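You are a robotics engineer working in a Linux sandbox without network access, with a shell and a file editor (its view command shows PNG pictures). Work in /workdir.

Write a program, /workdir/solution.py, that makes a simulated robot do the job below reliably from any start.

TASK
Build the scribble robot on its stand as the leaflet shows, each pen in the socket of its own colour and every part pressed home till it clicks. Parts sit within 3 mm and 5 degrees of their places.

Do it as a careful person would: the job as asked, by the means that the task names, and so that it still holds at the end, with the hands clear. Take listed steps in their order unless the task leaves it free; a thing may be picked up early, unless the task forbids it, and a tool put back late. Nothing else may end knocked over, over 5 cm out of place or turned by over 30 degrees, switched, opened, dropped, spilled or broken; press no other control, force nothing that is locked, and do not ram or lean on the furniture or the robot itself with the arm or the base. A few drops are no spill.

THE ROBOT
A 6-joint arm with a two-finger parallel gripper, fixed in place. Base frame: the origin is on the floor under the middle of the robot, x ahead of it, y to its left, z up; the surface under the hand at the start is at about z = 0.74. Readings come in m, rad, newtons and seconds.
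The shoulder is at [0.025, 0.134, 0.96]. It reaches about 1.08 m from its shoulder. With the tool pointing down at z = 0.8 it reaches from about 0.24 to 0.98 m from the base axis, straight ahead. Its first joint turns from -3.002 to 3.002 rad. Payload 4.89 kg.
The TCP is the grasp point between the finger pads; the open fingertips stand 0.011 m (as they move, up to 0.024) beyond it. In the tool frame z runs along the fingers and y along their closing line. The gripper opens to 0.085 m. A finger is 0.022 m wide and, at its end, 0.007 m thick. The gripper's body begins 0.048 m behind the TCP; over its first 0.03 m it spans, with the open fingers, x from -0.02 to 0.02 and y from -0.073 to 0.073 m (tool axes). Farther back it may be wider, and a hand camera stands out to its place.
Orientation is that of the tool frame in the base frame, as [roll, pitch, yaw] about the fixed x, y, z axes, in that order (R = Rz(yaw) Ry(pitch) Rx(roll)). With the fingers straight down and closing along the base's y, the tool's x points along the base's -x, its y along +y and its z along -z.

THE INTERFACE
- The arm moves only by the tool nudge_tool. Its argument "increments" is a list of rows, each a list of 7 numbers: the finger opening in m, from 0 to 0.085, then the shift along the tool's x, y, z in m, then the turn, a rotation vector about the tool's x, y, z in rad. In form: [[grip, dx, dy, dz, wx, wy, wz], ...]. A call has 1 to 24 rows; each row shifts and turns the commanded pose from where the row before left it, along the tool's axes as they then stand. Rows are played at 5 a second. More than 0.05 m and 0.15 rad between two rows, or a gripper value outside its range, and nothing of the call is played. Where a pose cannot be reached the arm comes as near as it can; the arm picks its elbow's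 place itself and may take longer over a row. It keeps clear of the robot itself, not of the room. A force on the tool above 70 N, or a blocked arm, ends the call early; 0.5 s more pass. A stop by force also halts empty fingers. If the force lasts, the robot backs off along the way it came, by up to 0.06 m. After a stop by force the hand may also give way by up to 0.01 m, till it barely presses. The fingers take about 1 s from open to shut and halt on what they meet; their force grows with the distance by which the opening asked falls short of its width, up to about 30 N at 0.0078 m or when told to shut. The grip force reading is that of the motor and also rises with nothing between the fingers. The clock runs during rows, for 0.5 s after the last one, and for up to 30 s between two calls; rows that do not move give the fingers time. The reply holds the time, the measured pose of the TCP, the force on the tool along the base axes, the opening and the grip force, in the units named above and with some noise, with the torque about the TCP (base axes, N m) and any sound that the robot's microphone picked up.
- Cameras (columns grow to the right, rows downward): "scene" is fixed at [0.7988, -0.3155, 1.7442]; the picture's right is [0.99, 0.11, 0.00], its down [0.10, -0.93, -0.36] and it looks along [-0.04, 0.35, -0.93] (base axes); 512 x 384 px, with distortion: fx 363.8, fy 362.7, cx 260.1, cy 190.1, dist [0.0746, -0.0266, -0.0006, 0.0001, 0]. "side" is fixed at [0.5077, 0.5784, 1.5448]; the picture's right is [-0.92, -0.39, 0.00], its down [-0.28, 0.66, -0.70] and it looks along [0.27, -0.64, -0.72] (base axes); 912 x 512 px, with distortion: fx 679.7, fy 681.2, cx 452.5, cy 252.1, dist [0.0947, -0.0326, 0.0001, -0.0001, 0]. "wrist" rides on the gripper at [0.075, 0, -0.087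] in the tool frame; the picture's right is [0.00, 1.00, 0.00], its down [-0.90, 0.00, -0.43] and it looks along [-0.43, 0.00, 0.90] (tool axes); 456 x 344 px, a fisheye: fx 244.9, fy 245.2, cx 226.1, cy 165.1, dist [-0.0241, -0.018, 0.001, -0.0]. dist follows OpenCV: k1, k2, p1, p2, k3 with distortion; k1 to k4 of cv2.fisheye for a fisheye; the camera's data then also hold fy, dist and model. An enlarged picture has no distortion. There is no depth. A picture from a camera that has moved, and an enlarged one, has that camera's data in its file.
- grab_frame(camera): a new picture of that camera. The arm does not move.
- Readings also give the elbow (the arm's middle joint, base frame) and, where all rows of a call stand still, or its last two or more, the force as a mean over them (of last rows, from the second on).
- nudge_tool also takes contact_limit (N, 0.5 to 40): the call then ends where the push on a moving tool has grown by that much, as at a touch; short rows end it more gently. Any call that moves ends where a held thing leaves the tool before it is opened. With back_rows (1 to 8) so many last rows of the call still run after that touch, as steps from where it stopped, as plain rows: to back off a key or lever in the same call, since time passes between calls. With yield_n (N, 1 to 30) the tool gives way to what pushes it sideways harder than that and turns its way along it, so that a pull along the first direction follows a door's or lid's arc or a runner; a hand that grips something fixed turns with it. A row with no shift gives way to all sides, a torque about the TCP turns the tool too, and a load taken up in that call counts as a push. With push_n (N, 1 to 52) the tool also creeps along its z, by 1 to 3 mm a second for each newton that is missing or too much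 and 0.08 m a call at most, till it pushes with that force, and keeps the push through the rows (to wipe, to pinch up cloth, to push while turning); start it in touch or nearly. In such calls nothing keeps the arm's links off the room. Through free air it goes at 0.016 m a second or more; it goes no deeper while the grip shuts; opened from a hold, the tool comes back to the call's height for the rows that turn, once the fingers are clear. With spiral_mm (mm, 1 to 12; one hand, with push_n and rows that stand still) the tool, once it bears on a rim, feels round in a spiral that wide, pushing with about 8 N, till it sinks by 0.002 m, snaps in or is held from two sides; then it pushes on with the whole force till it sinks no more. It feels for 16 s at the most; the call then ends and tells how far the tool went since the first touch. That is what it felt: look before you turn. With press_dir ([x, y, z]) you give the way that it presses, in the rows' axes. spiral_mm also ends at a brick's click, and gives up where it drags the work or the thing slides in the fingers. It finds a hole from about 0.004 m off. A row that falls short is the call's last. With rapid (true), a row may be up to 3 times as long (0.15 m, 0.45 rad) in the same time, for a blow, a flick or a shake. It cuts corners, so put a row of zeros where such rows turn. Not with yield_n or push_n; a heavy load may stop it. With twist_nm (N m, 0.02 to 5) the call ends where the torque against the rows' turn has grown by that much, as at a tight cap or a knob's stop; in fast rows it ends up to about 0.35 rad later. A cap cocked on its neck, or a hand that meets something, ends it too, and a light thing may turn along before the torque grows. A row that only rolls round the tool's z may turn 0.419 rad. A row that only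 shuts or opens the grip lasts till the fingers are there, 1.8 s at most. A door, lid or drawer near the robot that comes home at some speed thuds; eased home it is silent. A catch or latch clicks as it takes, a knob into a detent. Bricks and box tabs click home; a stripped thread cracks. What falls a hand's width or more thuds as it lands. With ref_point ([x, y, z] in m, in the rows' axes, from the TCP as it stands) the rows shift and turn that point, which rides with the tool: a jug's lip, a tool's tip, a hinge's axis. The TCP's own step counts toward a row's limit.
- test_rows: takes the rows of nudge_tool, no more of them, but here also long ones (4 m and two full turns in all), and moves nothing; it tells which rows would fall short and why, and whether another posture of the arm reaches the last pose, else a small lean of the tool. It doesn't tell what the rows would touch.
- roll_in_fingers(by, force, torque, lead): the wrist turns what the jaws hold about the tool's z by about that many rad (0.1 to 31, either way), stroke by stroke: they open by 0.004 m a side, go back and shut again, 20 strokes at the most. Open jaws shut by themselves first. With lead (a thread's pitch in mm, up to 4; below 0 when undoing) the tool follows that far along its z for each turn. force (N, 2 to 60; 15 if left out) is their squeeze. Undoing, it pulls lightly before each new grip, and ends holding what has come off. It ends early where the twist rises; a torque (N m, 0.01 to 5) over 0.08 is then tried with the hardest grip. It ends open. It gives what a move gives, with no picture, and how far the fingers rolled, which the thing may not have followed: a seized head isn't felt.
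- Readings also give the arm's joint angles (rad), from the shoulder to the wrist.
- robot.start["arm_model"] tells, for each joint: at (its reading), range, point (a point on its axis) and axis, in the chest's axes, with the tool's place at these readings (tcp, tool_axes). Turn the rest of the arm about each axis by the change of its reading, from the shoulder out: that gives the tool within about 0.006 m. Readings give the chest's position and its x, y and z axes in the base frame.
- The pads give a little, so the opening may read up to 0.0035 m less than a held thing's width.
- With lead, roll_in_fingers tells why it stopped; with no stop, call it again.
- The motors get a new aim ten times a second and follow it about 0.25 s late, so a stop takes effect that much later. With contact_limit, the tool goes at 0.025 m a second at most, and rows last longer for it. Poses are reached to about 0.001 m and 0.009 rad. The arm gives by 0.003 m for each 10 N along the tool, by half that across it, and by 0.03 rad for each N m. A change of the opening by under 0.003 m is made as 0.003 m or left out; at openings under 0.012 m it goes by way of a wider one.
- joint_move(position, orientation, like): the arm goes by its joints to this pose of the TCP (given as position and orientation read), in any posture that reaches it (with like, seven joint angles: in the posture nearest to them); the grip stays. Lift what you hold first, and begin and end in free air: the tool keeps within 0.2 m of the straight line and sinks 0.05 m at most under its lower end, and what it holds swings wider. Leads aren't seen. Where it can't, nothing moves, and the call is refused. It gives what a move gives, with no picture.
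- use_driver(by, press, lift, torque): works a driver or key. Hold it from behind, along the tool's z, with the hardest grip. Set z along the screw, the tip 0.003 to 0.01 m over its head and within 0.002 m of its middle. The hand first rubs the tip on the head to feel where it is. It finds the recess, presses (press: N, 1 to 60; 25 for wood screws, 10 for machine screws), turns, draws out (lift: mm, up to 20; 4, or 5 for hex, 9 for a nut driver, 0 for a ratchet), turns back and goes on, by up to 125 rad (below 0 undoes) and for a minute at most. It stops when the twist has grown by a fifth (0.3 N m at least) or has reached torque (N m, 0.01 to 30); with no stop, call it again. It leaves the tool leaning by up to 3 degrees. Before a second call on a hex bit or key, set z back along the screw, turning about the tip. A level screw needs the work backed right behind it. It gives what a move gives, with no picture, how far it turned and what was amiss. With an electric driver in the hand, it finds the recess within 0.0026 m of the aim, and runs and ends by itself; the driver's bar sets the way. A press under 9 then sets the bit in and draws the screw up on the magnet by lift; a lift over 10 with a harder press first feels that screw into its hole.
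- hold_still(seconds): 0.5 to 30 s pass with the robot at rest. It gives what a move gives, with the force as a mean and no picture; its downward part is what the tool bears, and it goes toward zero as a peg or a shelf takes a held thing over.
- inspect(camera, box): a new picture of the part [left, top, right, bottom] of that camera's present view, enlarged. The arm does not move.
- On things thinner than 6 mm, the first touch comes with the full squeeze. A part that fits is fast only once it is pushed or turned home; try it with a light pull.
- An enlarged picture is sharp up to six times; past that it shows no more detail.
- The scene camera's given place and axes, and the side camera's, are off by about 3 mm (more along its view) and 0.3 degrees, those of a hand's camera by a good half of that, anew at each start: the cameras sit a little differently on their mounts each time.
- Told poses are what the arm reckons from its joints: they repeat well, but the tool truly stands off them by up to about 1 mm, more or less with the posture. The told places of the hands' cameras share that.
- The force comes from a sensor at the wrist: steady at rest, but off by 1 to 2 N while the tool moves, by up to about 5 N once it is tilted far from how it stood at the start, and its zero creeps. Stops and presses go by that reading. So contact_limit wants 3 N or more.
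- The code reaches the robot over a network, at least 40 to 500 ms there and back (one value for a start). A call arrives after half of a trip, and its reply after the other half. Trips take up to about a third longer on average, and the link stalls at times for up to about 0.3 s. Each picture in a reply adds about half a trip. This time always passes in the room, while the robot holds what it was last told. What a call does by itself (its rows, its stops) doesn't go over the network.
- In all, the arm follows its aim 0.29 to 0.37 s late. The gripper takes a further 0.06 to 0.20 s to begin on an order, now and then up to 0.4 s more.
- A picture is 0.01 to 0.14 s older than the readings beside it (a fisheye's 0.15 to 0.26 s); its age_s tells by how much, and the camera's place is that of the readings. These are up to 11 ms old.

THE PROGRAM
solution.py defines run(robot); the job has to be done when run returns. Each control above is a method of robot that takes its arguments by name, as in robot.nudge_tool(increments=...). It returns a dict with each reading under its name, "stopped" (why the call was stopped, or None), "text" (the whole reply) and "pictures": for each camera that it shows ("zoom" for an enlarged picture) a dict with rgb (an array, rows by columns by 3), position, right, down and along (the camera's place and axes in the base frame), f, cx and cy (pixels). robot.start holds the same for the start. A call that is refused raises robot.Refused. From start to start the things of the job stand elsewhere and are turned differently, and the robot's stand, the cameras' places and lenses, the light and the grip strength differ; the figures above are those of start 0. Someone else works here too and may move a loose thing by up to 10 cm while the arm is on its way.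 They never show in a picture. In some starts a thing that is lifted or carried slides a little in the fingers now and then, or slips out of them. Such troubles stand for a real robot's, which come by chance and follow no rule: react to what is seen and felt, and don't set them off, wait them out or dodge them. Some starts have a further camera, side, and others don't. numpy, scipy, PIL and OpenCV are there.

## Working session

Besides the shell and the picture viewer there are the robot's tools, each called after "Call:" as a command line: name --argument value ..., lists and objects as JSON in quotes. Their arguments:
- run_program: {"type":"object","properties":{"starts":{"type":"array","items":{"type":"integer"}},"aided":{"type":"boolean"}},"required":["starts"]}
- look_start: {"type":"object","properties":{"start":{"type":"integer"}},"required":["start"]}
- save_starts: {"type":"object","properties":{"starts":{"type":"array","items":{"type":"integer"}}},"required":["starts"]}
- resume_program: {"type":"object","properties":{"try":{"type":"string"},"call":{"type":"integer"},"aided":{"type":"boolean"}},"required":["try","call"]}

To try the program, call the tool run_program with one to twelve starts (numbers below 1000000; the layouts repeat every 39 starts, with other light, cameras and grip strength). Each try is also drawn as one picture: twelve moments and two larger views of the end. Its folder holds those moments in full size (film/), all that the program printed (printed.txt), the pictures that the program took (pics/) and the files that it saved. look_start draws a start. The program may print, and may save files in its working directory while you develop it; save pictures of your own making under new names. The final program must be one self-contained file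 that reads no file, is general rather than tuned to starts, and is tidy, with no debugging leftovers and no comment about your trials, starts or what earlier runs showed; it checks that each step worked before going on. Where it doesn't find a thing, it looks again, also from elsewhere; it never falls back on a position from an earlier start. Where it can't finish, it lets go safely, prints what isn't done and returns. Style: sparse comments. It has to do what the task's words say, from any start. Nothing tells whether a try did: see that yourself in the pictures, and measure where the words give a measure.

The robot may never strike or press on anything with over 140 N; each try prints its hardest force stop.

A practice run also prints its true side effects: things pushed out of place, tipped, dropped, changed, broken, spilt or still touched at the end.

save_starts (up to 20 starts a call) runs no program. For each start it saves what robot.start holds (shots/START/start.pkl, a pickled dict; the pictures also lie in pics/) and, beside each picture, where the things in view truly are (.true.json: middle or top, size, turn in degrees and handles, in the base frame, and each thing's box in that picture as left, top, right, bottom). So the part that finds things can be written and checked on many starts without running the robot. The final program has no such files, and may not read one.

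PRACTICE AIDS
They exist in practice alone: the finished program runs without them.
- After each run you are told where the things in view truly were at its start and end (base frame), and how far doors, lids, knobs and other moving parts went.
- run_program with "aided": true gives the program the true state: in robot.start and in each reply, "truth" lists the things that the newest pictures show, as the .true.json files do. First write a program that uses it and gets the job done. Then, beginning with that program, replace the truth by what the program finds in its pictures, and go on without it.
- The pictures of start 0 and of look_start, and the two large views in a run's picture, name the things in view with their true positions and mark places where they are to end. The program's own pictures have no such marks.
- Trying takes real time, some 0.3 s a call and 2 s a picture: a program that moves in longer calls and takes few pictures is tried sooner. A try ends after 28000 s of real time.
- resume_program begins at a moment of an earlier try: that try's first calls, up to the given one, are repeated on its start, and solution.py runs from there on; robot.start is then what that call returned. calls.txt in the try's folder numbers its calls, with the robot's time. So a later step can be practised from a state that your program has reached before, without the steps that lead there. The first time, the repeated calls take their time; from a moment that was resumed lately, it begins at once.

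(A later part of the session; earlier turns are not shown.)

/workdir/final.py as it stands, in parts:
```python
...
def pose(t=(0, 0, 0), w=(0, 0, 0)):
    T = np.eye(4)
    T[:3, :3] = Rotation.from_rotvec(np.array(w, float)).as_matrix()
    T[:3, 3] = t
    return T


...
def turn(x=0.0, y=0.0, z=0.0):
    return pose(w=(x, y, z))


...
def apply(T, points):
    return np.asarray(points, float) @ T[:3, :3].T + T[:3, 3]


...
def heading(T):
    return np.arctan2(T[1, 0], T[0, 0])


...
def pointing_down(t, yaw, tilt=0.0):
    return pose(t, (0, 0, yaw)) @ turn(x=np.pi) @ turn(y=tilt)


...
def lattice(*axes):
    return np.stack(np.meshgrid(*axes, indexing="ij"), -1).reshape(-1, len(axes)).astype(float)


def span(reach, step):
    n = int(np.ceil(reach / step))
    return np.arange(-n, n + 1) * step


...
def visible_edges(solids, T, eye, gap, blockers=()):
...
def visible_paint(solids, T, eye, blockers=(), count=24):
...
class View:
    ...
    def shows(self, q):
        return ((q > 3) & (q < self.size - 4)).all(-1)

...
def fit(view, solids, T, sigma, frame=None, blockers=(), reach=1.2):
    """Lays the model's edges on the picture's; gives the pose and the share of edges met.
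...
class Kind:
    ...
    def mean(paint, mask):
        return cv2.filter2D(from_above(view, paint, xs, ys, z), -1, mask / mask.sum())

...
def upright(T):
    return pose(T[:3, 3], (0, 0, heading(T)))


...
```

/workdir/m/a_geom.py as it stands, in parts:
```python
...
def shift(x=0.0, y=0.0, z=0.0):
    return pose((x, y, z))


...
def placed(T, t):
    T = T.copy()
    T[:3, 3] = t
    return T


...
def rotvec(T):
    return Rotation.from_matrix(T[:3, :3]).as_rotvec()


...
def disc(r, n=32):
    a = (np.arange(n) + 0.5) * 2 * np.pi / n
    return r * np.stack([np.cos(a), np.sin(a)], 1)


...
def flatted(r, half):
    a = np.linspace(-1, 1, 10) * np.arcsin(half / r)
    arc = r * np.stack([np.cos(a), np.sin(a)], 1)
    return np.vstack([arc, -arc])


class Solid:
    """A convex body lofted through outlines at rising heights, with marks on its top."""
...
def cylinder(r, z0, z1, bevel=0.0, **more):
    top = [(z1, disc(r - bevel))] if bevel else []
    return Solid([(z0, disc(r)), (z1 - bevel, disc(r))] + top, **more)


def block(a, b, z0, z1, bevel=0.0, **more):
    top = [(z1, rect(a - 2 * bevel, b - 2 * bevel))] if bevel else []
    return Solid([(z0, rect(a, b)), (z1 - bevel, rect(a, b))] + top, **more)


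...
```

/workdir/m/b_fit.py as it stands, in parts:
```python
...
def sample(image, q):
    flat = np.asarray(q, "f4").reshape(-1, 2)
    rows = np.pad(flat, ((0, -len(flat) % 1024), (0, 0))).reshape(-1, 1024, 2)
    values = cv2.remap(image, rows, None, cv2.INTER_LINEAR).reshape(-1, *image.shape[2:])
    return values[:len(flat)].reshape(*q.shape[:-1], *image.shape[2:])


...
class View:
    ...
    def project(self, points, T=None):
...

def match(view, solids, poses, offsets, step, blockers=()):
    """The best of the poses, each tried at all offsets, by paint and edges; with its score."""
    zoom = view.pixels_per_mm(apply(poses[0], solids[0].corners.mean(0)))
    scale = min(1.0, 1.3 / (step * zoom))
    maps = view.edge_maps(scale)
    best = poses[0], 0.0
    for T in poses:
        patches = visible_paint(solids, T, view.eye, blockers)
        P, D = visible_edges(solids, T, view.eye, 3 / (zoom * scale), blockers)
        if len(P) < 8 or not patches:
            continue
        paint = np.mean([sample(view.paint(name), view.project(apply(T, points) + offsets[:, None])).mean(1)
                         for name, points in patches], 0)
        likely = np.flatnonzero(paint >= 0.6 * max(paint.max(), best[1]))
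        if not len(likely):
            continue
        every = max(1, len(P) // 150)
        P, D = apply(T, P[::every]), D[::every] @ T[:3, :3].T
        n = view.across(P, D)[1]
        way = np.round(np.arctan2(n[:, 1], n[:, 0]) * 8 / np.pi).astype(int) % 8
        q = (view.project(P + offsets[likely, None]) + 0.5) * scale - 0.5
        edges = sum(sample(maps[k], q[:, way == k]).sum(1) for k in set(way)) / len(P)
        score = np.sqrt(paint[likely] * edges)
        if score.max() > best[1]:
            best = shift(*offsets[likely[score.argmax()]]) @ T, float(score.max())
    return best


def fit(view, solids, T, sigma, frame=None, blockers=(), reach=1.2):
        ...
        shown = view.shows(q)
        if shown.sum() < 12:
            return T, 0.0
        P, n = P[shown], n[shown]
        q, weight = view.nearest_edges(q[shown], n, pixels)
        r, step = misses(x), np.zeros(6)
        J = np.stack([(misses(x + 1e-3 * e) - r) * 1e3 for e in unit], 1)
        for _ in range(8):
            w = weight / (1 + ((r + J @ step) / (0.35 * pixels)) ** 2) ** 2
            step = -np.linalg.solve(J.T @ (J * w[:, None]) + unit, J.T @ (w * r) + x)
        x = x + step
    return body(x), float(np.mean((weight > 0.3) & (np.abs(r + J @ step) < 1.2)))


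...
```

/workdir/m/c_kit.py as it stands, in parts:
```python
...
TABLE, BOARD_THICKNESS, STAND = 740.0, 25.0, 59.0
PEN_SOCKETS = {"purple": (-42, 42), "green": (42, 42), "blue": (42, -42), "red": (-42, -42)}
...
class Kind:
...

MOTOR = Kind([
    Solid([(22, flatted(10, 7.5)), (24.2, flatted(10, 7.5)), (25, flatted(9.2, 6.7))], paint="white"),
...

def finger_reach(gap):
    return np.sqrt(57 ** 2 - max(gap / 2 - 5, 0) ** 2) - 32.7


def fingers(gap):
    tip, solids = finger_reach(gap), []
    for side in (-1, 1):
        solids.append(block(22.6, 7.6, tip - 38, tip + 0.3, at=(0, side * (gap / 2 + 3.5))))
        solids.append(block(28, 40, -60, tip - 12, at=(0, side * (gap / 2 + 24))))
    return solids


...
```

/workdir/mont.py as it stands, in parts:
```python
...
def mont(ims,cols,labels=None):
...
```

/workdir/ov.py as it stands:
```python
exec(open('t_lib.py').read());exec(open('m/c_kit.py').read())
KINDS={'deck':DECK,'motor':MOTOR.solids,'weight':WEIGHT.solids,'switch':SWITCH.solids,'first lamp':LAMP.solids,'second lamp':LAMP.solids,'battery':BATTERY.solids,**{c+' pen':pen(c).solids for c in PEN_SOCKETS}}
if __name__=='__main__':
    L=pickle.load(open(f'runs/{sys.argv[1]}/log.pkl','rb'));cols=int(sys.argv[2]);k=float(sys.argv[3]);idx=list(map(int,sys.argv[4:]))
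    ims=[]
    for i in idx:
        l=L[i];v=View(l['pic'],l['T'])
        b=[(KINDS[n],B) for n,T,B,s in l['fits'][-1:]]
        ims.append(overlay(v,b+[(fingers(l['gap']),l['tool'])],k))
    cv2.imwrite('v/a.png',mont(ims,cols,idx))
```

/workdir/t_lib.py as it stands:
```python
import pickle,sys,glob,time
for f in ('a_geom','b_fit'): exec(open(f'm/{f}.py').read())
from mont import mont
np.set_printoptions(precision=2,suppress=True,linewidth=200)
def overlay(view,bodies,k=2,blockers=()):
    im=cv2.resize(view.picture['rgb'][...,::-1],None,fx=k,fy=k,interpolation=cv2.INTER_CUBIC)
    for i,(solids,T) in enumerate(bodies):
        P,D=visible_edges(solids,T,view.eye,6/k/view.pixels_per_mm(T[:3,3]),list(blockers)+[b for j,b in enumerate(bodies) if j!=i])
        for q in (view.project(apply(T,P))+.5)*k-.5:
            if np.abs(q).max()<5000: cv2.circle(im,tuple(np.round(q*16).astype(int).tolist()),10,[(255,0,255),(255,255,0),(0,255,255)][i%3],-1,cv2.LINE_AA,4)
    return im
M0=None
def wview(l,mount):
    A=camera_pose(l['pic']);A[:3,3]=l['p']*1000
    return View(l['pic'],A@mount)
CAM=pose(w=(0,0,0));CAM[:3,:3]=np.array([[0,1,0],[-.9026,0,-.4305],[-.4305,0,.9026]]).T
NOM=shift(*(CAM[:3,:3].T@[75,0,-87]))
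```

View /workdir/v/a.png

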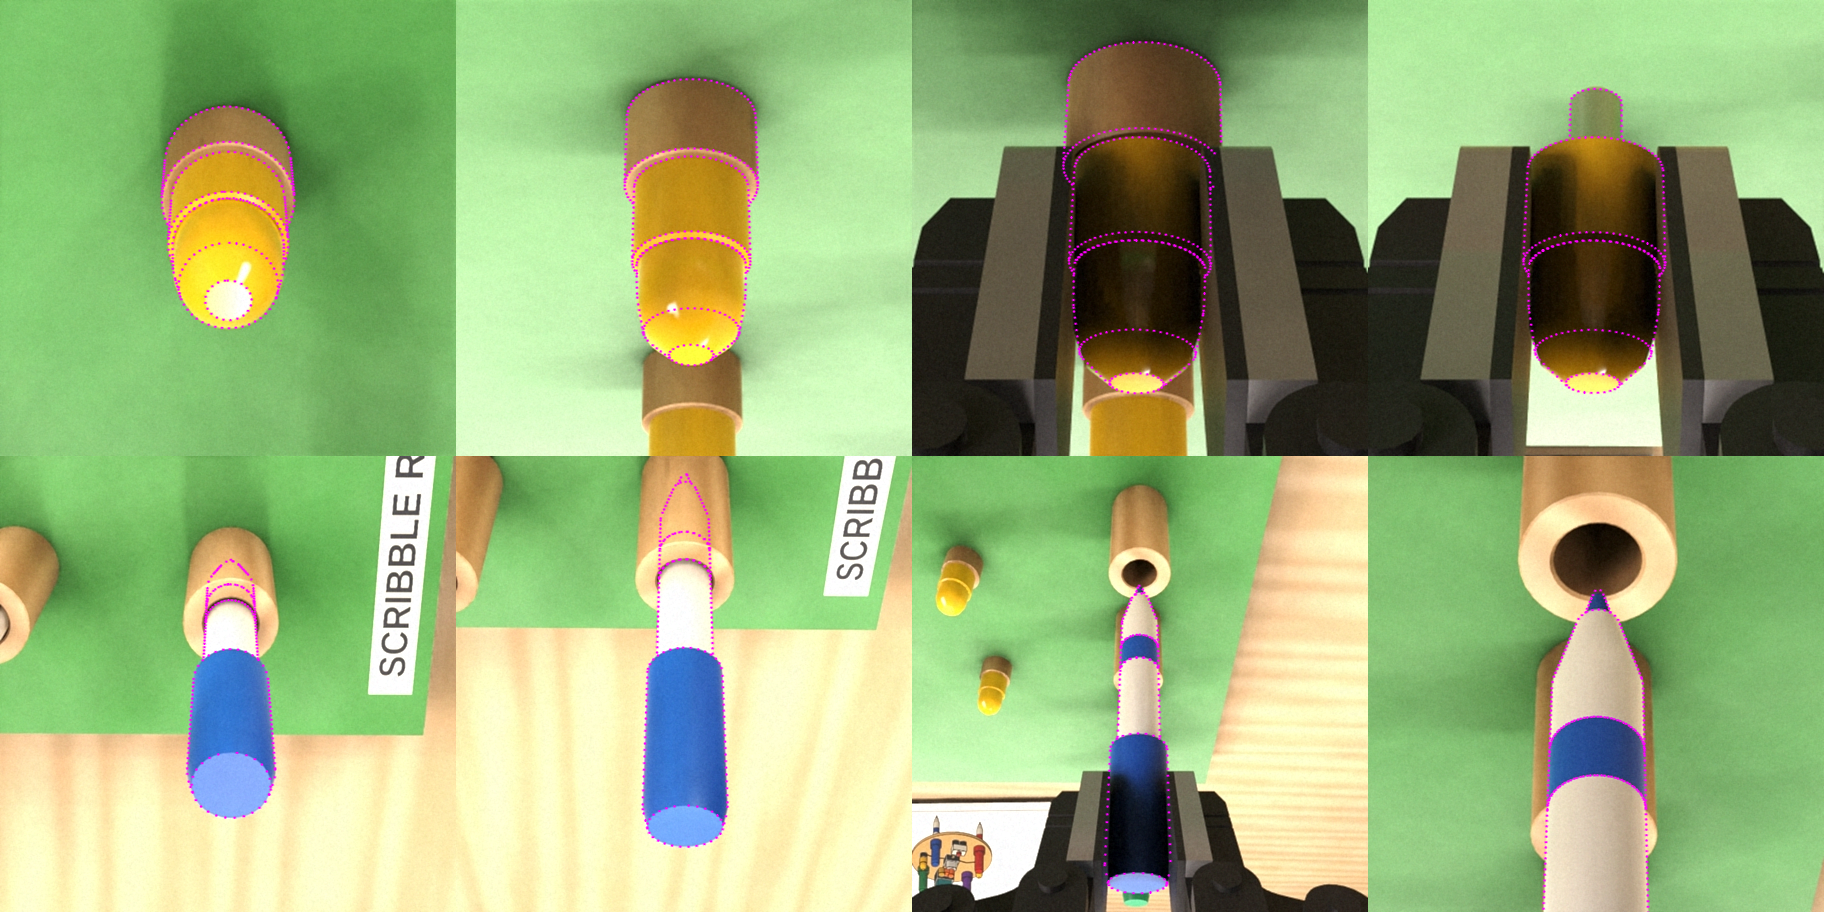

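```bash
cd /workdir && python3 - <<'E'
s=open('m/c_kit.py').read()
a=s.index("MOTOR = Kind(");b=s.index("def finger_reach")
s=s[:a]+'''CAN, CAN_END = flatted(10, 7.5), flatted(9.2, 6.7)
MOTOR = Kind([
    Solid([(5, CAN), (24.2, CAN), (25, CAN_END)], paint="white",
          marks=[disc(1.05, 12) + (x, 0) for x in (-6.2, 6.2)]),
    Solid([(0, CAN_END), (0.8, CAN), (5, CAN)]), cylinder(3, 25, 26.9), cylinder(1, 26.9, 34.1),
], 2, 15, 15.5, 0, 13, [])
WEIGHT = Kind([
    cylinder(6, 10.6, 22.6, 1, paint="orange"), cylinder(6.5, 11.6, 22.6, 0.7, at=(17.9, 0), paint="yellow"),
    block(10.4, 11.9, 12.8, 20.5, at=(9.7, 0), paint="orange"),
], 1, 12, 11.5, 10.6, 6.5, [cylinder(4, 0, 10.5, at=(x, 0)) for x in (0, 18)])
SWITCH = Kind([
    block(26, 16, 12.1, 24.5, 0.8, paint="white"), cylinder(5, 24.5, 28.5, 0.8, paint="red"),
    *[cylinder(2, 3, 12.1, at=(x, 0)) for x in (-7, 7)],
], 2, 16, 13, 3, 8, [cylinder(7, 0, 11, at=(x, 0)) for x in (-7, 7)])
LAMP = Kind([
    cylinder(7, 10.8, 21.8, 0.6, paint="yellow"),
    lathe((21.8, 6.5), (26.5, 6.35), (30.3, 5.6), (30.9, 5.15), (33.5, 2.55), paint="yellow"),
    cylinder(2.75, 2.3, 10.8),
], 0, 14, 12.5, 2, 9, [cylinder(8.2, 0, 10.5)])
BATTERY = Kind([block(26.5, 17.5, 2.8, 48, 1.2, paint="teal")], 2, 17.5, 26, 0, 20, [block(37.7, 28.7, 0, 10)])


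def pen(colour):
    return Kind([
        lathe((70, 8), (104, 8), (108, 7), paint=colour), cylinder(6, 40, 70, paint="white"),
        cylinder(6, 30, 40), lathe((0, 1.3), (18.2, 6), (30, 6)),
    ], 0, 16, 82, 0, 70, [cylinder(11.5, 0, 41.9)])


'''+s[b:]
open('m/c_kit.py','w').write(s)
s=open('m/a_geom.py').read()
s=s.replace('''def block(a, b''','''def lathe(*profile, **more):
    return Solid([(z, disc(r)) for z, r in profile], **more)


def block(a, b''')
open('m/a_geom.py','w').write(s)
E
cat > t_grip.py <<'E'
exec(open('ov.py').read().split("if __name__")[0])
def rel(T): return '%s %s' % (np.round(T[:3, 3], 2), np.round(np.degrees(rotvec(T)), 1))
KD={'motor':MOTOR,'weight':WEIGHT,'switch':SWITCH,'battery':BATTERY,'lamp':LAMP,'first lamp':LAMP,'second lamp':LAMP,'pen':pen('blue'),**{c+' pen':pen(c) for c in PEN_SOCKETS}}
if __name__=='__main__':
  for run in sys.argv[1:]:
    L=pickle.load(open(f'runs/{run}/log.pkl','rb'));ims=[];idx=[];last=None
    for i,l in enumerate(L):
        if l['tag']=='measure_part':
            n,T,B,s=l['fits'][-1];v=View(l['pic'],l['T'],l['balance']);k=KD[n]
            T0=placed(T,[*B[:2,3],T[2,3]])
            B2,s2=fit(v,k.solids,T0,(2,2,.05,.01,.01,.1 if k.turns else 1e-4) if 'pen' not in n else (2,2,.05,.04,.04,1e-4),blockers=[(fingers(l['gap']),l['tool']),(k.holder,T0)],reach=2)
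            print(i,n,'share %.2f -> %.2f'%(s,s2),rel(inv(B)@B2));last=B2;first=True
        if l['tag']=='measure_grip':
            v=View(l['pic'],l['T'],l['balance']);k=KD[l['held']];tool=l['tool']
            if first: G=inv(tool)@last;first=False
            pads=tool@shift(z=14)
            B,s=fit(v,k.solids,tool@G,(2,1,2,.02,.05,.02),pads,[(fingers(l['gap']),tool)])
            print('   ',i,'share %.2f'%s,rel(inv(tool@G)@B),'| y %.2f'%(inv(tool)@B)[1,3]);G=inv(tool)@B
            ims.append(overlay(v,[(k.solids,B)],.6,[(fingers(l['gap']),tool)]));idx.append(i)
    cv2.imwrite('v/a.png',mont(ims[:28],7,idx[:28]))
E
python3 t_grip.py 014_start0
```

```text
10 motor share 0.76 -> 0.88 [ 0.32 -0.02 -0.01] [-0.  -0.6  0. ]
    11 share 0.78 [ 0.4  -0.38  0.41] [-0.7  0.2  0.2] | y 0.43
    13 share 0.86 [-0.09  0.03 -0.16] [ 0.  0. -0.] | y 0.40
    15 share 0.88 [ 0.04 -0.02  0.07] [ 0.  -0.   0.1] | y 0.42
    16 share 0.24 [ 2.49 -0.91  4.95] [-1.5  2.5  0.7] | y 1.27
18 weight share 0.75 -> 0.90 [ 0.42  0.02 -0.01] [0.1 0.5 0. ]
    19 share 0.85 [ 0.2   0.27 -0.  ] [ 0.5 -0.2 -0. ] | y -0.03
    21 share 0.84 [-0.03  0.03 -0.08] [ 0.1 -0.  -0. ] | y -0.06
    23 share 0.82 [ 0.11 -0.05  0.06] [-0.1 -0.2  0.1] | y -0.00
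    24 share 0.27 [ 0.67 -0.87  1.24] [-1.3  0.3  1. ] | y 0.88
26 switch share 0.62 -> 0.65 [ 0.12 -0.19 -0.06] [-0.4  0.3  0.3]
    27 share 0.59 [ 0.48 -0.11 -0.37] [ 1.3  0.1 -0.2] | y -0.04
    29 share 0.57 [ 0.11 -0.02 -0.08] [-0.  -0.1  0. ] | y -0.02
    31 share 0.68 [-0.08 -0.35 -0.13] [-0.7  0.1  0.5] | y 0.33
    32 share 0.58 [-0.87 -0.25  1.11] [-0.9  3.2 -0.2] | y 0.59
34 first lamp share 0.80 -> 0.49 [ 0.57  0.17 -0.03] [ 0.4  1.4 -0. ]
    35 share 0.59 [-0.34 -0.38 -2.99] [ 0.7 -5.5  0.3] | y -0.33
    37 share 0.60 [-1.76 -0.92  0.26] [-1.7  4.   0.2] | y 0.60
    39 share 0.59 [0.85 0.28 1.94] [ 0.5  1.2 -0.1] | y 0.29
    40 share 0.35 [-2.48 -0.15 -2.06] [-0.1  0.3  0.3] | y 0.46
42 first lamp share 0.74 -> 0.91 [ 0.38 -0.04 -0.  ] [-0.1 -0.1  0. ]
    43 share 0.61 [-0.64 -0.39 -1.64] [-0.7 -1.   0. ] | y 0.71
    45 share 0.63 [0.47 0.4  0.89] [0.7 0.4 0.4] | y 0.29
    47 share 0.59 [-0.07  0.06 -0.24] [ 0.1 -0.1  0.1] | y 0.23
    48 share 0.37 [ 1.9  -0.08  2.7 ] [-0.1  0.6 -0.1] | y 0.28
50 battery share 0.91 -> 0.92 [0.02 0.01 0.  ] [ 0. -0. -0.]
    51 share 0.65 [ 0.44 -0.45  0.04] [-0.5 -0.3  0.2] | y 0.18
    53 share 0.60 [-1.52 -0.23 -0.91] [-0.3  0.9  0.7] | y 0.43
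    55 share 0.66 [-0.    0.12 -0.1 ] [ 0.1 -0.1 -0. ] | y 0.31
    56 share 0.44 [ 0.11 -0.95 -0.59] [-1.3  0.3 -0.8] | y 1.27
58 purple pen share 0.69 -> 0.98 [0.54 0.06 0.01] [ 0.1 -0.4 -0. ]
    59 share 0.65 [ 0.17  0.24 -0.09] [ 0.2 -0.1 -0. ] | y -0.13
    61 share 0.92 [ 0.11 -0.05  0.04] [-0.  -0.1 -0.1] | y -0.08
    63 share 0.72 [ 2.52 -0.64 -4.26] [-0.5 -4.4  0.1] | y 0.55
    64 share 0.60 [6.04 0.34 0.55] [ 0.4 -2.9  0.1] | y 0.20
```

View /workdir/v/a.png

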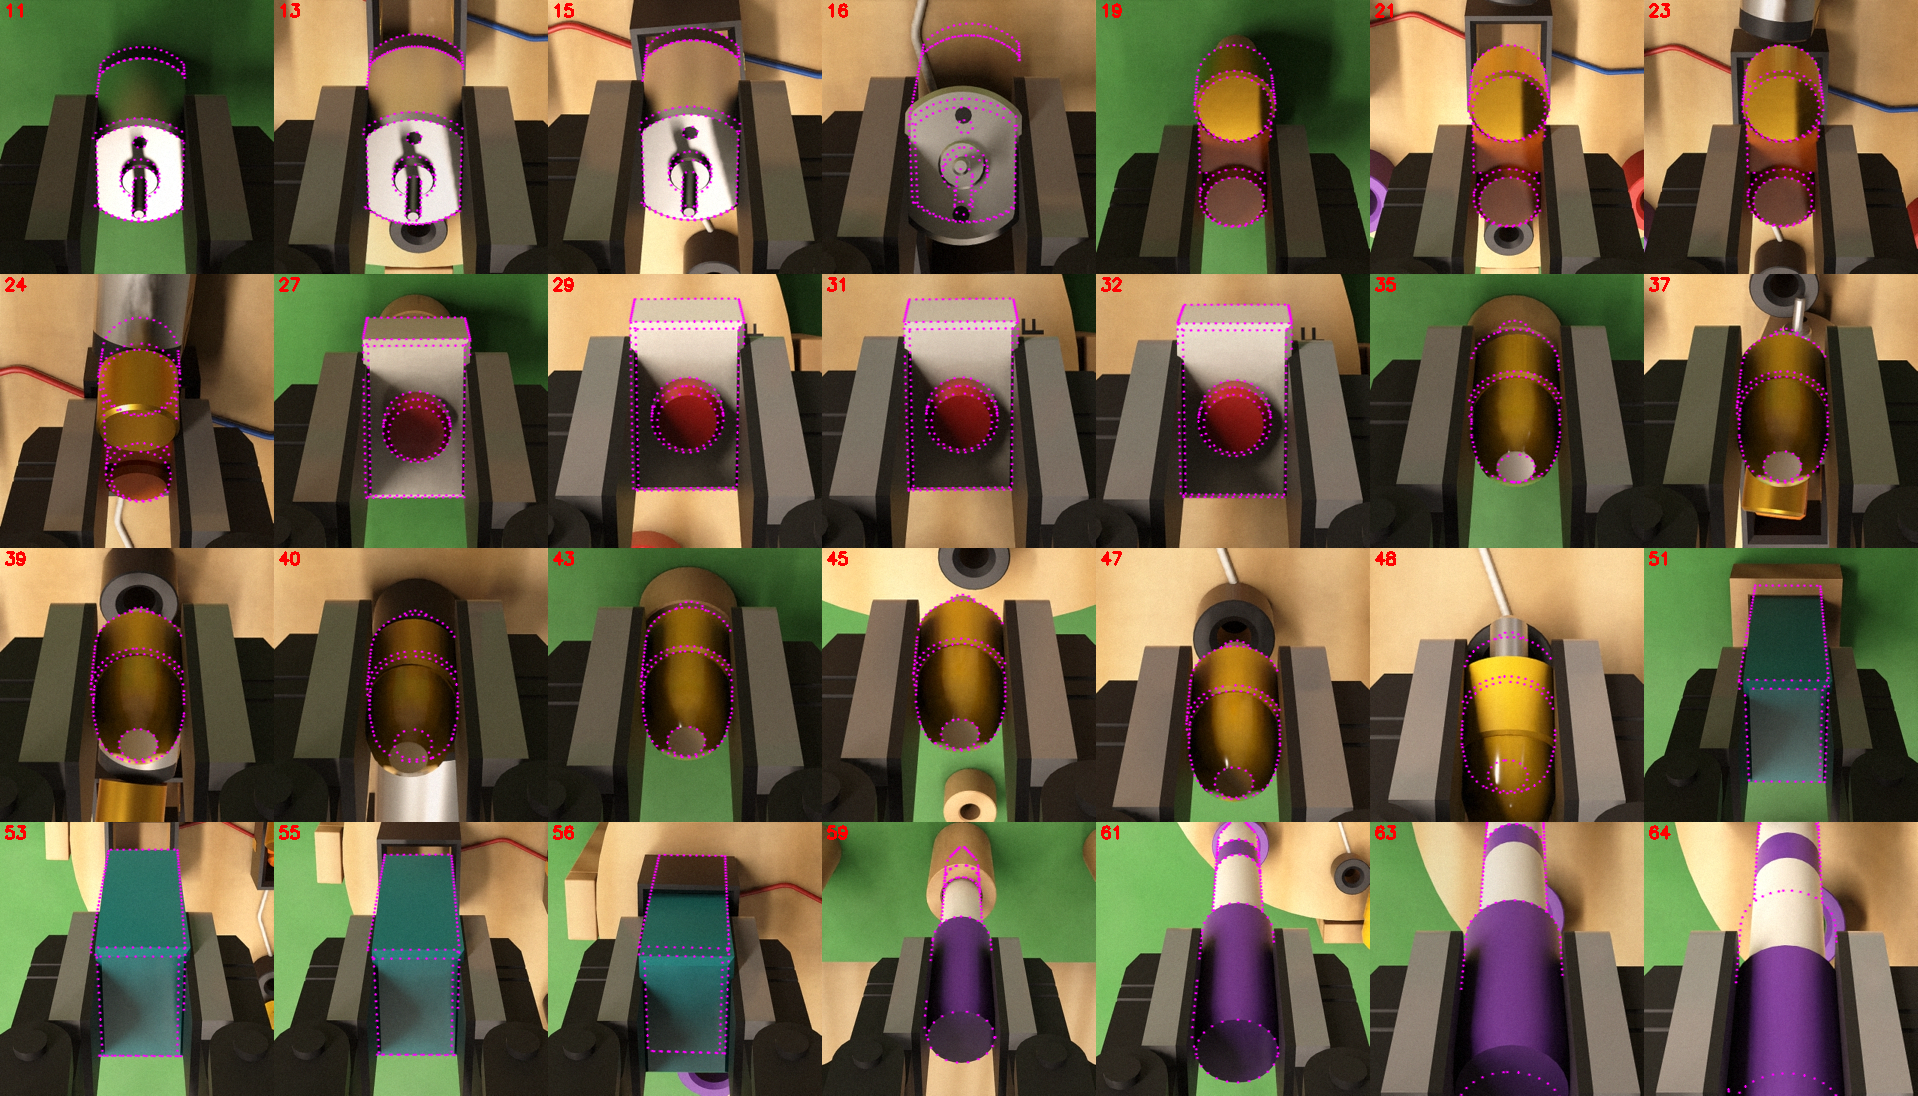

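```bash
cd /workdir && python3 - <<'E'
s=open('m/b_fit.py').read()
s=s.replace('''def match(view, solids, poses, offsets, step, blockers=()):''','''def match(view, solids, poses, offsets, step, blockers=(), painted=True):''')
s=s.replace('''        patches = visible_paint(solids, T, view.eye, blockers)
        P, D = visible_edges(solids, T, view.eye, 3 / (zoom * scale), blockers)
        if len(P) < 8 or not patches:
            continue
        paint = np.mean([sample(view.paint(name), view.project(apply(T, points) + offsets[:, None])).mean(1)
                         for name, points in patches], 0)
        likely = np.flatnonzero(paint >= 0.6 * max(paint.max(), best[1]))
        if not len(likely):
            continue
''','''        P, D = visible_edges(solids, T, view.eye, 3 / (zoom * scale), blockers)
        paint = np.ones(len(offsets))
        if painted:
            paint = np.mean([sample(view.paint(name), view.project(apply(T, points) + offsets[:, None])).mean(1)
                             for name, points in visible_paint(solids, T, view.eye, blockers)] or [0 * paint], 0)
        likely = np.flatnonzero(paint > 0.6 * max(paint.max(), best[1]))
        if len(P) < 8 or not len(likely):
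            continue
''')
s=s.replace("w = weight / (1 + ((r + J @ step)","w = 0.1 * weight / (1 + ((r + J @ step)")
open('m/b_fit.py','w').write(s)
E
cat > t_grip.py <<'E'
exec(open('ov.py').read().split("if __name__")[0])
def rel(T): return '%s %s' % (np.round(T[:3, 3], 2), np.round(np.degrees(rotvec(T)), 1))
KD={'motor':MOTOR,'weight':WEIGHT,'switch':SWITCH,'battery':BATTERY,'lamp':LAMP,'first lamp':LAMP,'second lamp':LAMP,'pen':pen('blue'),**{c+' pen':pen(c) for c in PEN_SOCKETS}}
def track(v,k,tool,gap,T,extra=()):
    hidden=[(fingers(gap),tool),*extra]
    pads=pointing_down(apply(tool,(0,0,16)),heading(tool));R=pads[:3,:3].T
    A,sc=match(v,k.solids,[T],lattice([0],span(1.5,.25),span(.5,.25))@R,.25,hidden,False)
    A,sa=fit(v,k.solids,A,(.15,1,.3,.01,.006,.03),pads,hidden,.4)
    poses=[pads@turn(y=a)@inv(pads)@A for a in span(.3,.02)]
    B,sc2=match(v,k.solids,poses,lattice(span(1.2,.6),[0],np.arange(-6,12,.3))@R,.3,hidden,False)
    B,sb=fit(v,k.solids,B,(.6,1,2,.01,.03,.03),pads,hidden,.5)
    return A,sa,B,sb,sc,sc2
if __name__=='__main__':
  for run in sys.argv[1:]:
    L=pickle.load(open(f'runs/{run}/log.pkl','rb'));ims=[];idx=[];last=None
    for i,l in enumerate(L):
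        if l['tag']=='measure_part':
            n,T,B,s=l['fits'][-1];v=View(l['pic'],l['T'],l['balance']);k=KD[n]
            hid=[(fingers(l['gap']),l['tool']),(k.holder,T)]
            T0,sc=match(v,k.solids,[T],lattice(span(3,.3),span(3,.3),[0]),.3,hid)
            B2,s2=fit(v,k.solids,T0,(2,2,.15,.003,.003,.1 if k.turns else 1e-4) if 'pen' not in n else (2,2,.15,.04,.04,1e-4),blockers=hid,reach=.6)
            print(i,n,'share %.2f -> %.2f'%(s,s2),rel(inv(B)@B2));last=B2;first=True
        if l['tag']=='measure_grip':
            v=View(l['pic'],l['T'],l['balance']);k=KD[l['held']];tool=l['tool']
            if first: G=inv(tool)@last
            t=time.time();A,sa,B,sb,sc,sc2=track(v,k,tool,l['gap'],tool@G,[(k.holder,last)] if first else []);first=False
            print('   ',i,'A %.2f %.2f'%(sc,sa),rel(inv(tool@G)@A),'| B %.2f %.2f'%(sc2,sb),rel(inv(tool@G)@B),'%.1fs'%(time.time()-t))
            if sb<sa+.08:B=A
            G=inv(tool)@B
            ims.append(overlay(v,[(k.solids,B)],.6,[(fingers(l['gap']),tool)]));idx.append(i)
    cv2.imwrite('v/a.png',mont(ims[:28],7,idx[:28]))
E
python3 t_grip.py 014_start0 014_start28
```

```text
10 motor share 0.76 -> 0.46 [-0.94 -0.08 -0.03] [-0.2 -0.6 -0.1]
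    11 A 0.57 0.33 [ 0.03 -0.07 -0.53] [-0.2 -0.   0. ] | B 0.81 0.80 [ 1.61 -0.28  0.33] [-0.5  0.1  0.3] 0.2s
    13 A 0.84 0.85 [-0.02  0.   -0.04] [-0.  0. -0.] | B 0.84 0.85 [-0.04 -0.   -0.07] [-0.1  0.  -0. ] 0.2s
    15 A 0.83 0.88 [ 0.01 -0.02  0.03] [ 0.  -0.   0.1] | B 0.82 0.87 [-0.03 -0.01 -0.07] [ 0.  -0.1  0.1] 0.2s
    16 A 0.41 0.19 [-0.01 -0.56 -0.57] [ 0.  -0.  -0.1] | B 0.50 0.30 [-8.56 -0.64 -2.97] [-0.1 17.2  0.3] 0.2s
18 weight share 0.75 -> 0.91 [ 0.35 -0.01 -0.01] [0.  0.7 0. ]
    19 A 0.74 0.83 [ 0.02  0.13 -0.21] [ 0.1 -0.   0.1] | B 0.75 0.83 [ 0.23  0.18 -0.05] [ 0.3 -0.3  0.1] 0.2s
    21 A 0.76 0.83 [0.05 0.09 0.01] [ 0.2 -0.1 -0. ] | B 0.77 0.84 [0.2  0.14 0.11] [ 0.3 -0.3 -0.1] 0.2s
    23 A 0.76 0.82 [ 0.03  0.03 -0.05] [ 0.1 -0.1  0. ] | B 0.76 0.82 [0.27 0.04 0.15] [ 0.1 -0.4  0. ] 0.2s
    24 A 0.52 0.26 [-0.02 -0.16  0.27] [ 0.  -0.   0.5] | B 0.60 0.42 [ 4.   -0.12  4.37] [  0.  -16.2   0.5] 0.2s
26 switch share 0.62 -> 0.65 [ 0.15 -0.17 -0.06] [-0.3  0.2  0.2]
    27 A 0.64 0.33 [ 0.04 -0.46 -0.54] [ 0.   0.  -0.2] | B 0.74 0.55 [ 0.77 -0.37  0.94] [ 0.1  0.3 -0.3] 0.2s
    29 A 0.68 0.52 [-0.02 -0.07 -0.37] [-0.1 -0.  -0.1] | B 0.71 0.66 [-0.25 -0.24 -1.47] [ 0.2 -0.1  0.6] 0.2s
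    31 A 0.70 0.65 [-0.14 -0.   -0.39] [-0.  0.  0.] | B 0.71 0.67 [-0.03  0.02 -0.06] [0.1 0.  0. ] 0.2s
    32 A 0.63 0.47 [0.09 0.13 0.5 ] [-0.3  0.2 -0.4] | B 0.71 0.57 [-0.75  0.16  1.44] [-0.3  3.1 -0.7] 0.2s
34 first lamp share 0.80 -> 0.92 [-0.46 -0.    0.01] [-0.   1.9 -0. ]
    35 A 0.69 0.61 [ 0.02 -0.77  0.03] [ 0.  -0.1  0. ] | B 0.70 0.63 [-0.49 -0.78 -1.82] [-0.  -1.6  0.1] 0.1s
    37 A 0.67 0.60 [ 0.05  0.02 -0.02] [ 0.  -0.1  0. ] | B 0.67 0.55 [-0.54  0.01 -1.51] [ 0. -1.  0.] 0.1s
    39 A 0.68 0.61 [ 0.02  0.   -0.02] [-0.  -0.   0.1] | B 0.69 0.60 [-0.5  -0.02 -1.39] [-0.1 -0.9  0.1] 0.2s
    40 A 0.38 0.25 [-0.06 -0.49  0.55] [-0. -0.  0.] | B 0.57 0.48 [ 0.89 -0.13  4.71] [ 0.  -0.2 -0. ] 0.1s
42 first lamp share 0.74 -> 0.91 [ 0.29 -0.03 -0.  ] [-0.1  0.1  0. ]
    43 A 0.67 0.59 [ 0.04  0.05 -0.16] [ 0.1 -0.2  0. ] | B 0.70 0.63 [-0.48  0.01 -1.98] [-0.  -1.8  0. ] 0.2s
    45 A 0.70 0.64 [ 0.03 -0.04  0.  ] [-0.  -0.1 -0. ] | B 0.72 0.63 [-0.66 -0.05 -1.78] [-0.1 -1.3 -0.1] 0.2s
    47 A 0.69 0.64 [ 0.02  0.04 -0.05] [ 0. -0.  0.] | B 0.71 0.63 [-0.43  0.05 -1.29] [ 0.  -1.   0.1] 0.2s
    48 A 0.40 0.38 [-0.26  0.23 -0.41] [0.2 0.  0.2] | B 0.52 0.37 [-5.47  0.13  2.68] [ 0.3 17.5 -0.1] 0.1s
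50 battery share 0.91 -> 0.92 [-0.08 -0.04  0.01] [-0.1  0.1  0.1]
    51 A 0.68 0.89 [-0.01 -0.12 -0.25] [ 0.8 -0.  -0.1] | B 0.73 0.88 [-0.09 -0.06 -0.32] [ 0.8 -0.  -0.2] 0.2s
    53 A 0.80 0.85 [-0.01 -0.01 -0.01] [-0. -0.  0.] | B 0.81 0.85 [-0.2  -0.03 -0.14] [-0.   0.1  0. ] 0.1s
    55 A 0.77 0.90 [ 0.02  0.   -0.06] [-0. -0. -0.] | B 0.80 0.89 [-0.12 -0.01 -0.16] [-0.  0.  0.] 0.1s
    56 A 0.53 0.36 [ 0.04 -0.05  0.45] [0.1 0.  0.7] | B 0.65 0.78 [-2.72 -0.11  5.28] [-0.5  5.2 -0. ] 0.1s
58 purple pen share 0.69 -> 0.98 [0.57 0.07 0.01] [ 0.1 -0.4 -0. ]
    59 A 0.77 0.89 [ 0.05  0.24 -0.15] [ 0.2 -0.  -0. ] | B 0.77 0.88 [ 0.08  0.26 -0.09] [ 0.2 -0.  -0. ] 0.2s
    61 A 0.80 0.92 [ 0.19 -0.06  0.06] [-0.  -0.1 -0. ] | B 0.80 0.92 [ 0.2  -0.06  0.09] [-0.  -0.1 -0.1] 0.2s
    63 A 0.53 0.40 [-0.45  0.23 -0.45] [0.3 0.1 0.4] | B 0.69 0.85 [-5.36 -0.07 -0.51] [0.1 3.3 0. ] 0.2s
    64 A 0.52 0.45 [0.27 0.73 0.44] [ 0.6 -0.   0.7] | B 0.64 0.41 [-7.06  0.89  6.06] [0.5 7.3 0.2] 0.2s
10 motor share 0.73 -> 0.39 [-1.33  0.01 -0.03] [ 0.  -0.7  0.5]
    11 A 0.56 0.28 [-0.02  0.08 -0.41] [-0.  -0.  -0.1] | B 0.80 0.79 [1.77 0.28 0.23] [ 0.3  0.  -0.2] 0.2s
    13 A 0.84 0.87 [0.02 0.05 0.09] [ 0.1  0.  -0.2] | B 0.84 0.88 [0.14 0.05 0.31] [ 0.1  0.1 -0.2] 0.2s
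    15 A 0.85 0.88 [ 0.02 -0.    0.06] [-0.  0. -0.] | B 0.84 0.89 [ 0.11 -0.    0.24] [-0.   0.1 -0. ] 0.2s
    16 A 0.42 0.16 [-0.04 -0.24  0.56] [-0. -0. -0.] | B 0.47 0.17 [-0.72 -0.14  3.08] [-0.1  4.1  0.2] 0.2s
18 weight share 0.75 -> 0.90 [ 0.3  -0.03  0.01] [-0.1  0.7  0. ]
    19 A 0.71 0.86 [0.05 0.3  0.25] [-0.1 -0.1 -0. ] | B 0.73 0.86 [0.22 0.27 0.35] [-0.2 -0.4 -0. ] 0.2s
    21 A 0.77 0.88 [ 0.04 -0.07  0.02] [-0.1 -0.1  0. ] | B 0.77 0.87 [ 0.15 -0.1   0.1 ] [-0.2 -0.2  0. ] 0.2s
    23 A 0.78 0.90 [ 0.08 -0.01  0.02] [-0.1 -0.1  0. ] | B 0.78 0.88 [ 0.24 -0.02  0.12] [-0.1 -0.4  0. ] 0.2s
    24 A 0.57 0.30 [-0.03  0.08  0.56] [ 0.  -0.  -0.1] | B 0.71 0.71 [-5.02 -0.15  2.38] [-0.2 18.6  0.1] 0.2s
26 switch share 0.56 -> 0.60 [-0.17  0.09 -0.04] [0.4 1.1 0.1]
    27 A 0.73 0.61 [-0.02  0.27 -0.44] [-0.   0.  -0.7] | B 0.74 0.62 [ 0.    0.26 -0.36] [-0.   0.  -0.7] 0.2s
    29 A 0.62 0.45 [-0.04 -0.03 -0.68] [ 0.1  0.  -0. ] | B 0.70 0.72 [-4.31 -0.22 -5.24] [-0.1  8.9  0.3] 0.2s
    31 A 0.70 0.70 [ 0.01 -0.   -0.26] [-0.1 -0.  -0.1] | B 0.71 0.69 [-0.   -0.01 -0.1 ] [-0.1  0.  -0.1] 0.2s
    32 A 0.71 0.57 [0.01 0.04 0.56] [-0.  0. -0.] | B 0.72 0.63 [-0.    0.08  1.44] [-0.1  0.1 -0.1] 0.2s
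34 first lamp share 0.74 -> 0.95 [ 0.35 -0.03  0.  ] [-0.1 -0.   0. ]
    35 A 0.70 0.66 [-0.01  0.07  0.34] [-0.1 -0.1  0. ] | B 0.71 0.72 [-0.65  0.04 -1.5 ] [-0.1 -1.5  0. ] 0.2s
    37 A 0.71 0.65 [-0.   -0.04 -0.03] [-0.1  0.  -0.1] | B 0.71 0.64 [-0.05 -0.05 -0.11] [-0.1 -0.  -0.1] 0.2s
    39 A 0.69 0.66 [ 0.06 -0.01  0.08] [-0. -0. -0.] | B 0.70 0.65 [ 0.55 -0.01  0.93] [-0.   0.2 -0.1] 0.1s
    40 A 0.67 0.60 [ 0.01 -0.01  0.07] [-0.  -0.1 -0. ] | B 0.68 0.58 [-0.31 -0.03 -0.76] [-0.  -0.7 -0. ] 0.1s
42 first lamp share 0.73 -> 0.94 [-0.38  0.02  0.01] [0.1 1.3 0. ]
    43 A 0.70 0.59 [-0.    0.01 -0.4 ] [-0.1 -0.1 -0. ] | B 0.71 0.61 [-0.06 -0.04 -1.13] [-0.1 -1.  -0.1] 0.2s
    45 A 0.73 0.66 [ 0.08 -0.01  0.02] [-0.  -0.2 -0. ] | B 0.74 0.67 [ 0.15 -0.   -0.06] [-0.  -0.4 -0. ] 0.2s
    47 A 0.72 0.64 [ 0.06 -0.    0.01] [-0.  -0.1 -0. ] | B 0.73 0.63 [ 0.12 -0.01 -0.08] [-0.  -0.4 -0.1] 0.2s
    48 A 0.39 0.19 [0.04 0.41 0.52] [0. 0. 0.] | B 0.64 0.62 [-1.35  0.04  4.58] [-0.1  5.8 -0. ] 0.1s
50 battery share 0.97 -> 0.97 [0.11 0.04 0.01] [ 0.1 -0.1 -0. ]
    51 A 0.73 0.96 [-0.02  0.07  0.38] [-0.7 -0.  -0.4] | B 0.76 0.95 [-0.18  0.02  0.23] [-0.8  0.1 -0.4] 0.2s
    53 A 0.78 0.87 [-0.05  0.05 -0.13] [0.1 0.  0.1] | B 0.81 0.88 [-0.71  0.07 -0.41] [0.1 0.6 0.1] 0.1s
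    55 A 0.77 0.88 [ 0.01  0.06 -0.02] [ 0.1 -0.  -0. ] | B 0.79 0.89 [-0.64  0.   -0.14] [0.  0.6 0. ] 0.1s
    56 A 0.70 0.72 [-0.03  0.02  0.2 ] [0.1 0.1 0. ] | B 0.71 0.73 [-0.08  0.02  0.21] [0.1 0.2 0. ] 0.1s
58 purple pen share 0.66 -> 0.98 [-0.5   0.02  0.01] [0.  0.4 0. ]
    59 A 0.71 0.87 [ 0.14  0.1  -0.24] [-0.3 -0.1 -0. ] | B 0.76 0.87 [0.21 0.05 0.  ] [-0.4  0.  -0. ] 0.2s
    61 A 0.81 0.96 [0.12 0.08 0.58] [ 0.1 -0.   0.1] | B 0.81 0.96 [0.15 0.08 0.72] [0.1 0.  0.1] 0.2s
    63 A 0.55 0.36 [-0.03 -0.03 -0.46] [-0.  -0.1 -0. ] | B 0.70 0.95 [-5.97  0.4   0.99] [0.3 4.3 0.4] 0.2s
    64 A 0.52 0.35 [-0.14  0.19 -0.45] [ 0.1 -0.   0.1] | B 0.65 0.38 [-8.41  0.75  1.75] [0.5 6.6 0.6] 0.2s
```

```bash
cd /workdir && python3 - <<'E'
s=open('m/c_kit.py').read()
s=s.replace('''    Solid([(5, CAN), (24.2, CAN), (25, CAN_END)], paint="white",
          marks=[disc(1.05, 12) + (x, 0) for x in (-6.2, 6.2)]),
    Solid([(0, CAN_END), (0.8, CAN), (5, CAN)]), cylinder(3, 25, 26.9), cylinder(1, 26.9, 34.1),
''','''    Solid([(24.2, CAN), (25, CAN_END)], paint="white", marks=[disc(1.05, 12) + (x, 0) for x in (-6.2, 6.2)]),
    Solid([(5, CAN), (24.2, CAN)]), Solid([(0, CAN_END), (0.8, CAN), (5, CAN)]),
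    cylinder(3, 25, 26.9), cylinder(1, 26.9, 34.1),
''')
open('m/c_kit.py','w').write(s)
E
cat > t_green.py <<'E'
exec(open('ov.py').read().split("if __name__")[0])
ims=[]
for run in ('014_start0','014_start28'):
    L=pickle.load(open(f'runs/{run}/log.pkl','rb'))
    for l in L:
        if l['tag']=='overview' or l['tag']=='<listcomp>':
            v=View(l['pic'],l['T'],l['balance']);board=upright(l['deck']) @ shift(0, -10, -STAND) if 0 else pose(l['deck'][:3,3],(0,0,heading(l['deck'])))@shift(0,-10,-59)
            q=v.project(apply(board,[(-245,85,z) for z in (75,85,95,105,108)]));print(q,v.size)
            if v.shows(q).all(): print(sample(v.hsv,q),sample(v.hsv,q+(25,0)))
            ims+=[v.picture['rgb'][...,::-1].copy(),cv2.cvtColor((v.paint('green')*255).astype('u1'),cv2.COLOR_GRAY2BGR)]
cv2.imwrite('v/a.png',mont([cv2.resize(i,(456,456)) for i in ims],4))
E
python3 t_green.py
```

```text
[[216.1  371.2 ]
 [219.24 373.72]
 [222.55 376.37]
 [226.04 379.17]
 [227.13 380.04]] [456 456]
[[47.91  0.2   0.73]
 [49.69  0.19  0.73]
 [47.48  0.24  0.72]
 [50.56  0.19  0.77]
 [57.09  0.17  0.79]] [[33.76  0.26  0.87]
 [32.07  0.24  0.9 ]
 [33.45  0.28  0.87]
 [32.35  0.29  0.86]
 [32.45  0.28  0.86]]
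[[475.25 372.25]
 [478.4  374.77]
 [481.72 377.43]
 [485.23 380.23]
 [486.32 381.11]] [456 456]
[[216.47 370.55]
 [219.57 373.05]
 [222.85 375.69]
 [226.3  378.47]
 [227.37 379.34]] [456 456]
[[51.4   0.2   0.76]
 [53.58  0.21  0.74]
 [47.15  0.24  0.75]
 [56.56  0.2   0.78]
 [59.73  0.19  0.8 ]] [[33.78  0.26  0.91]
 [34.12  0.24  0.92]
 [33.74  0.28  0.9 ]
 [34.13  0.27  0.9 ]
 [34.01  0.27  0.91]]
[[475.62 371.59]
 [478.74 374.1 ]
 [482.02 376.75]
 [485.48 379.54]
 [486.56 380.41]] [456 456]
```

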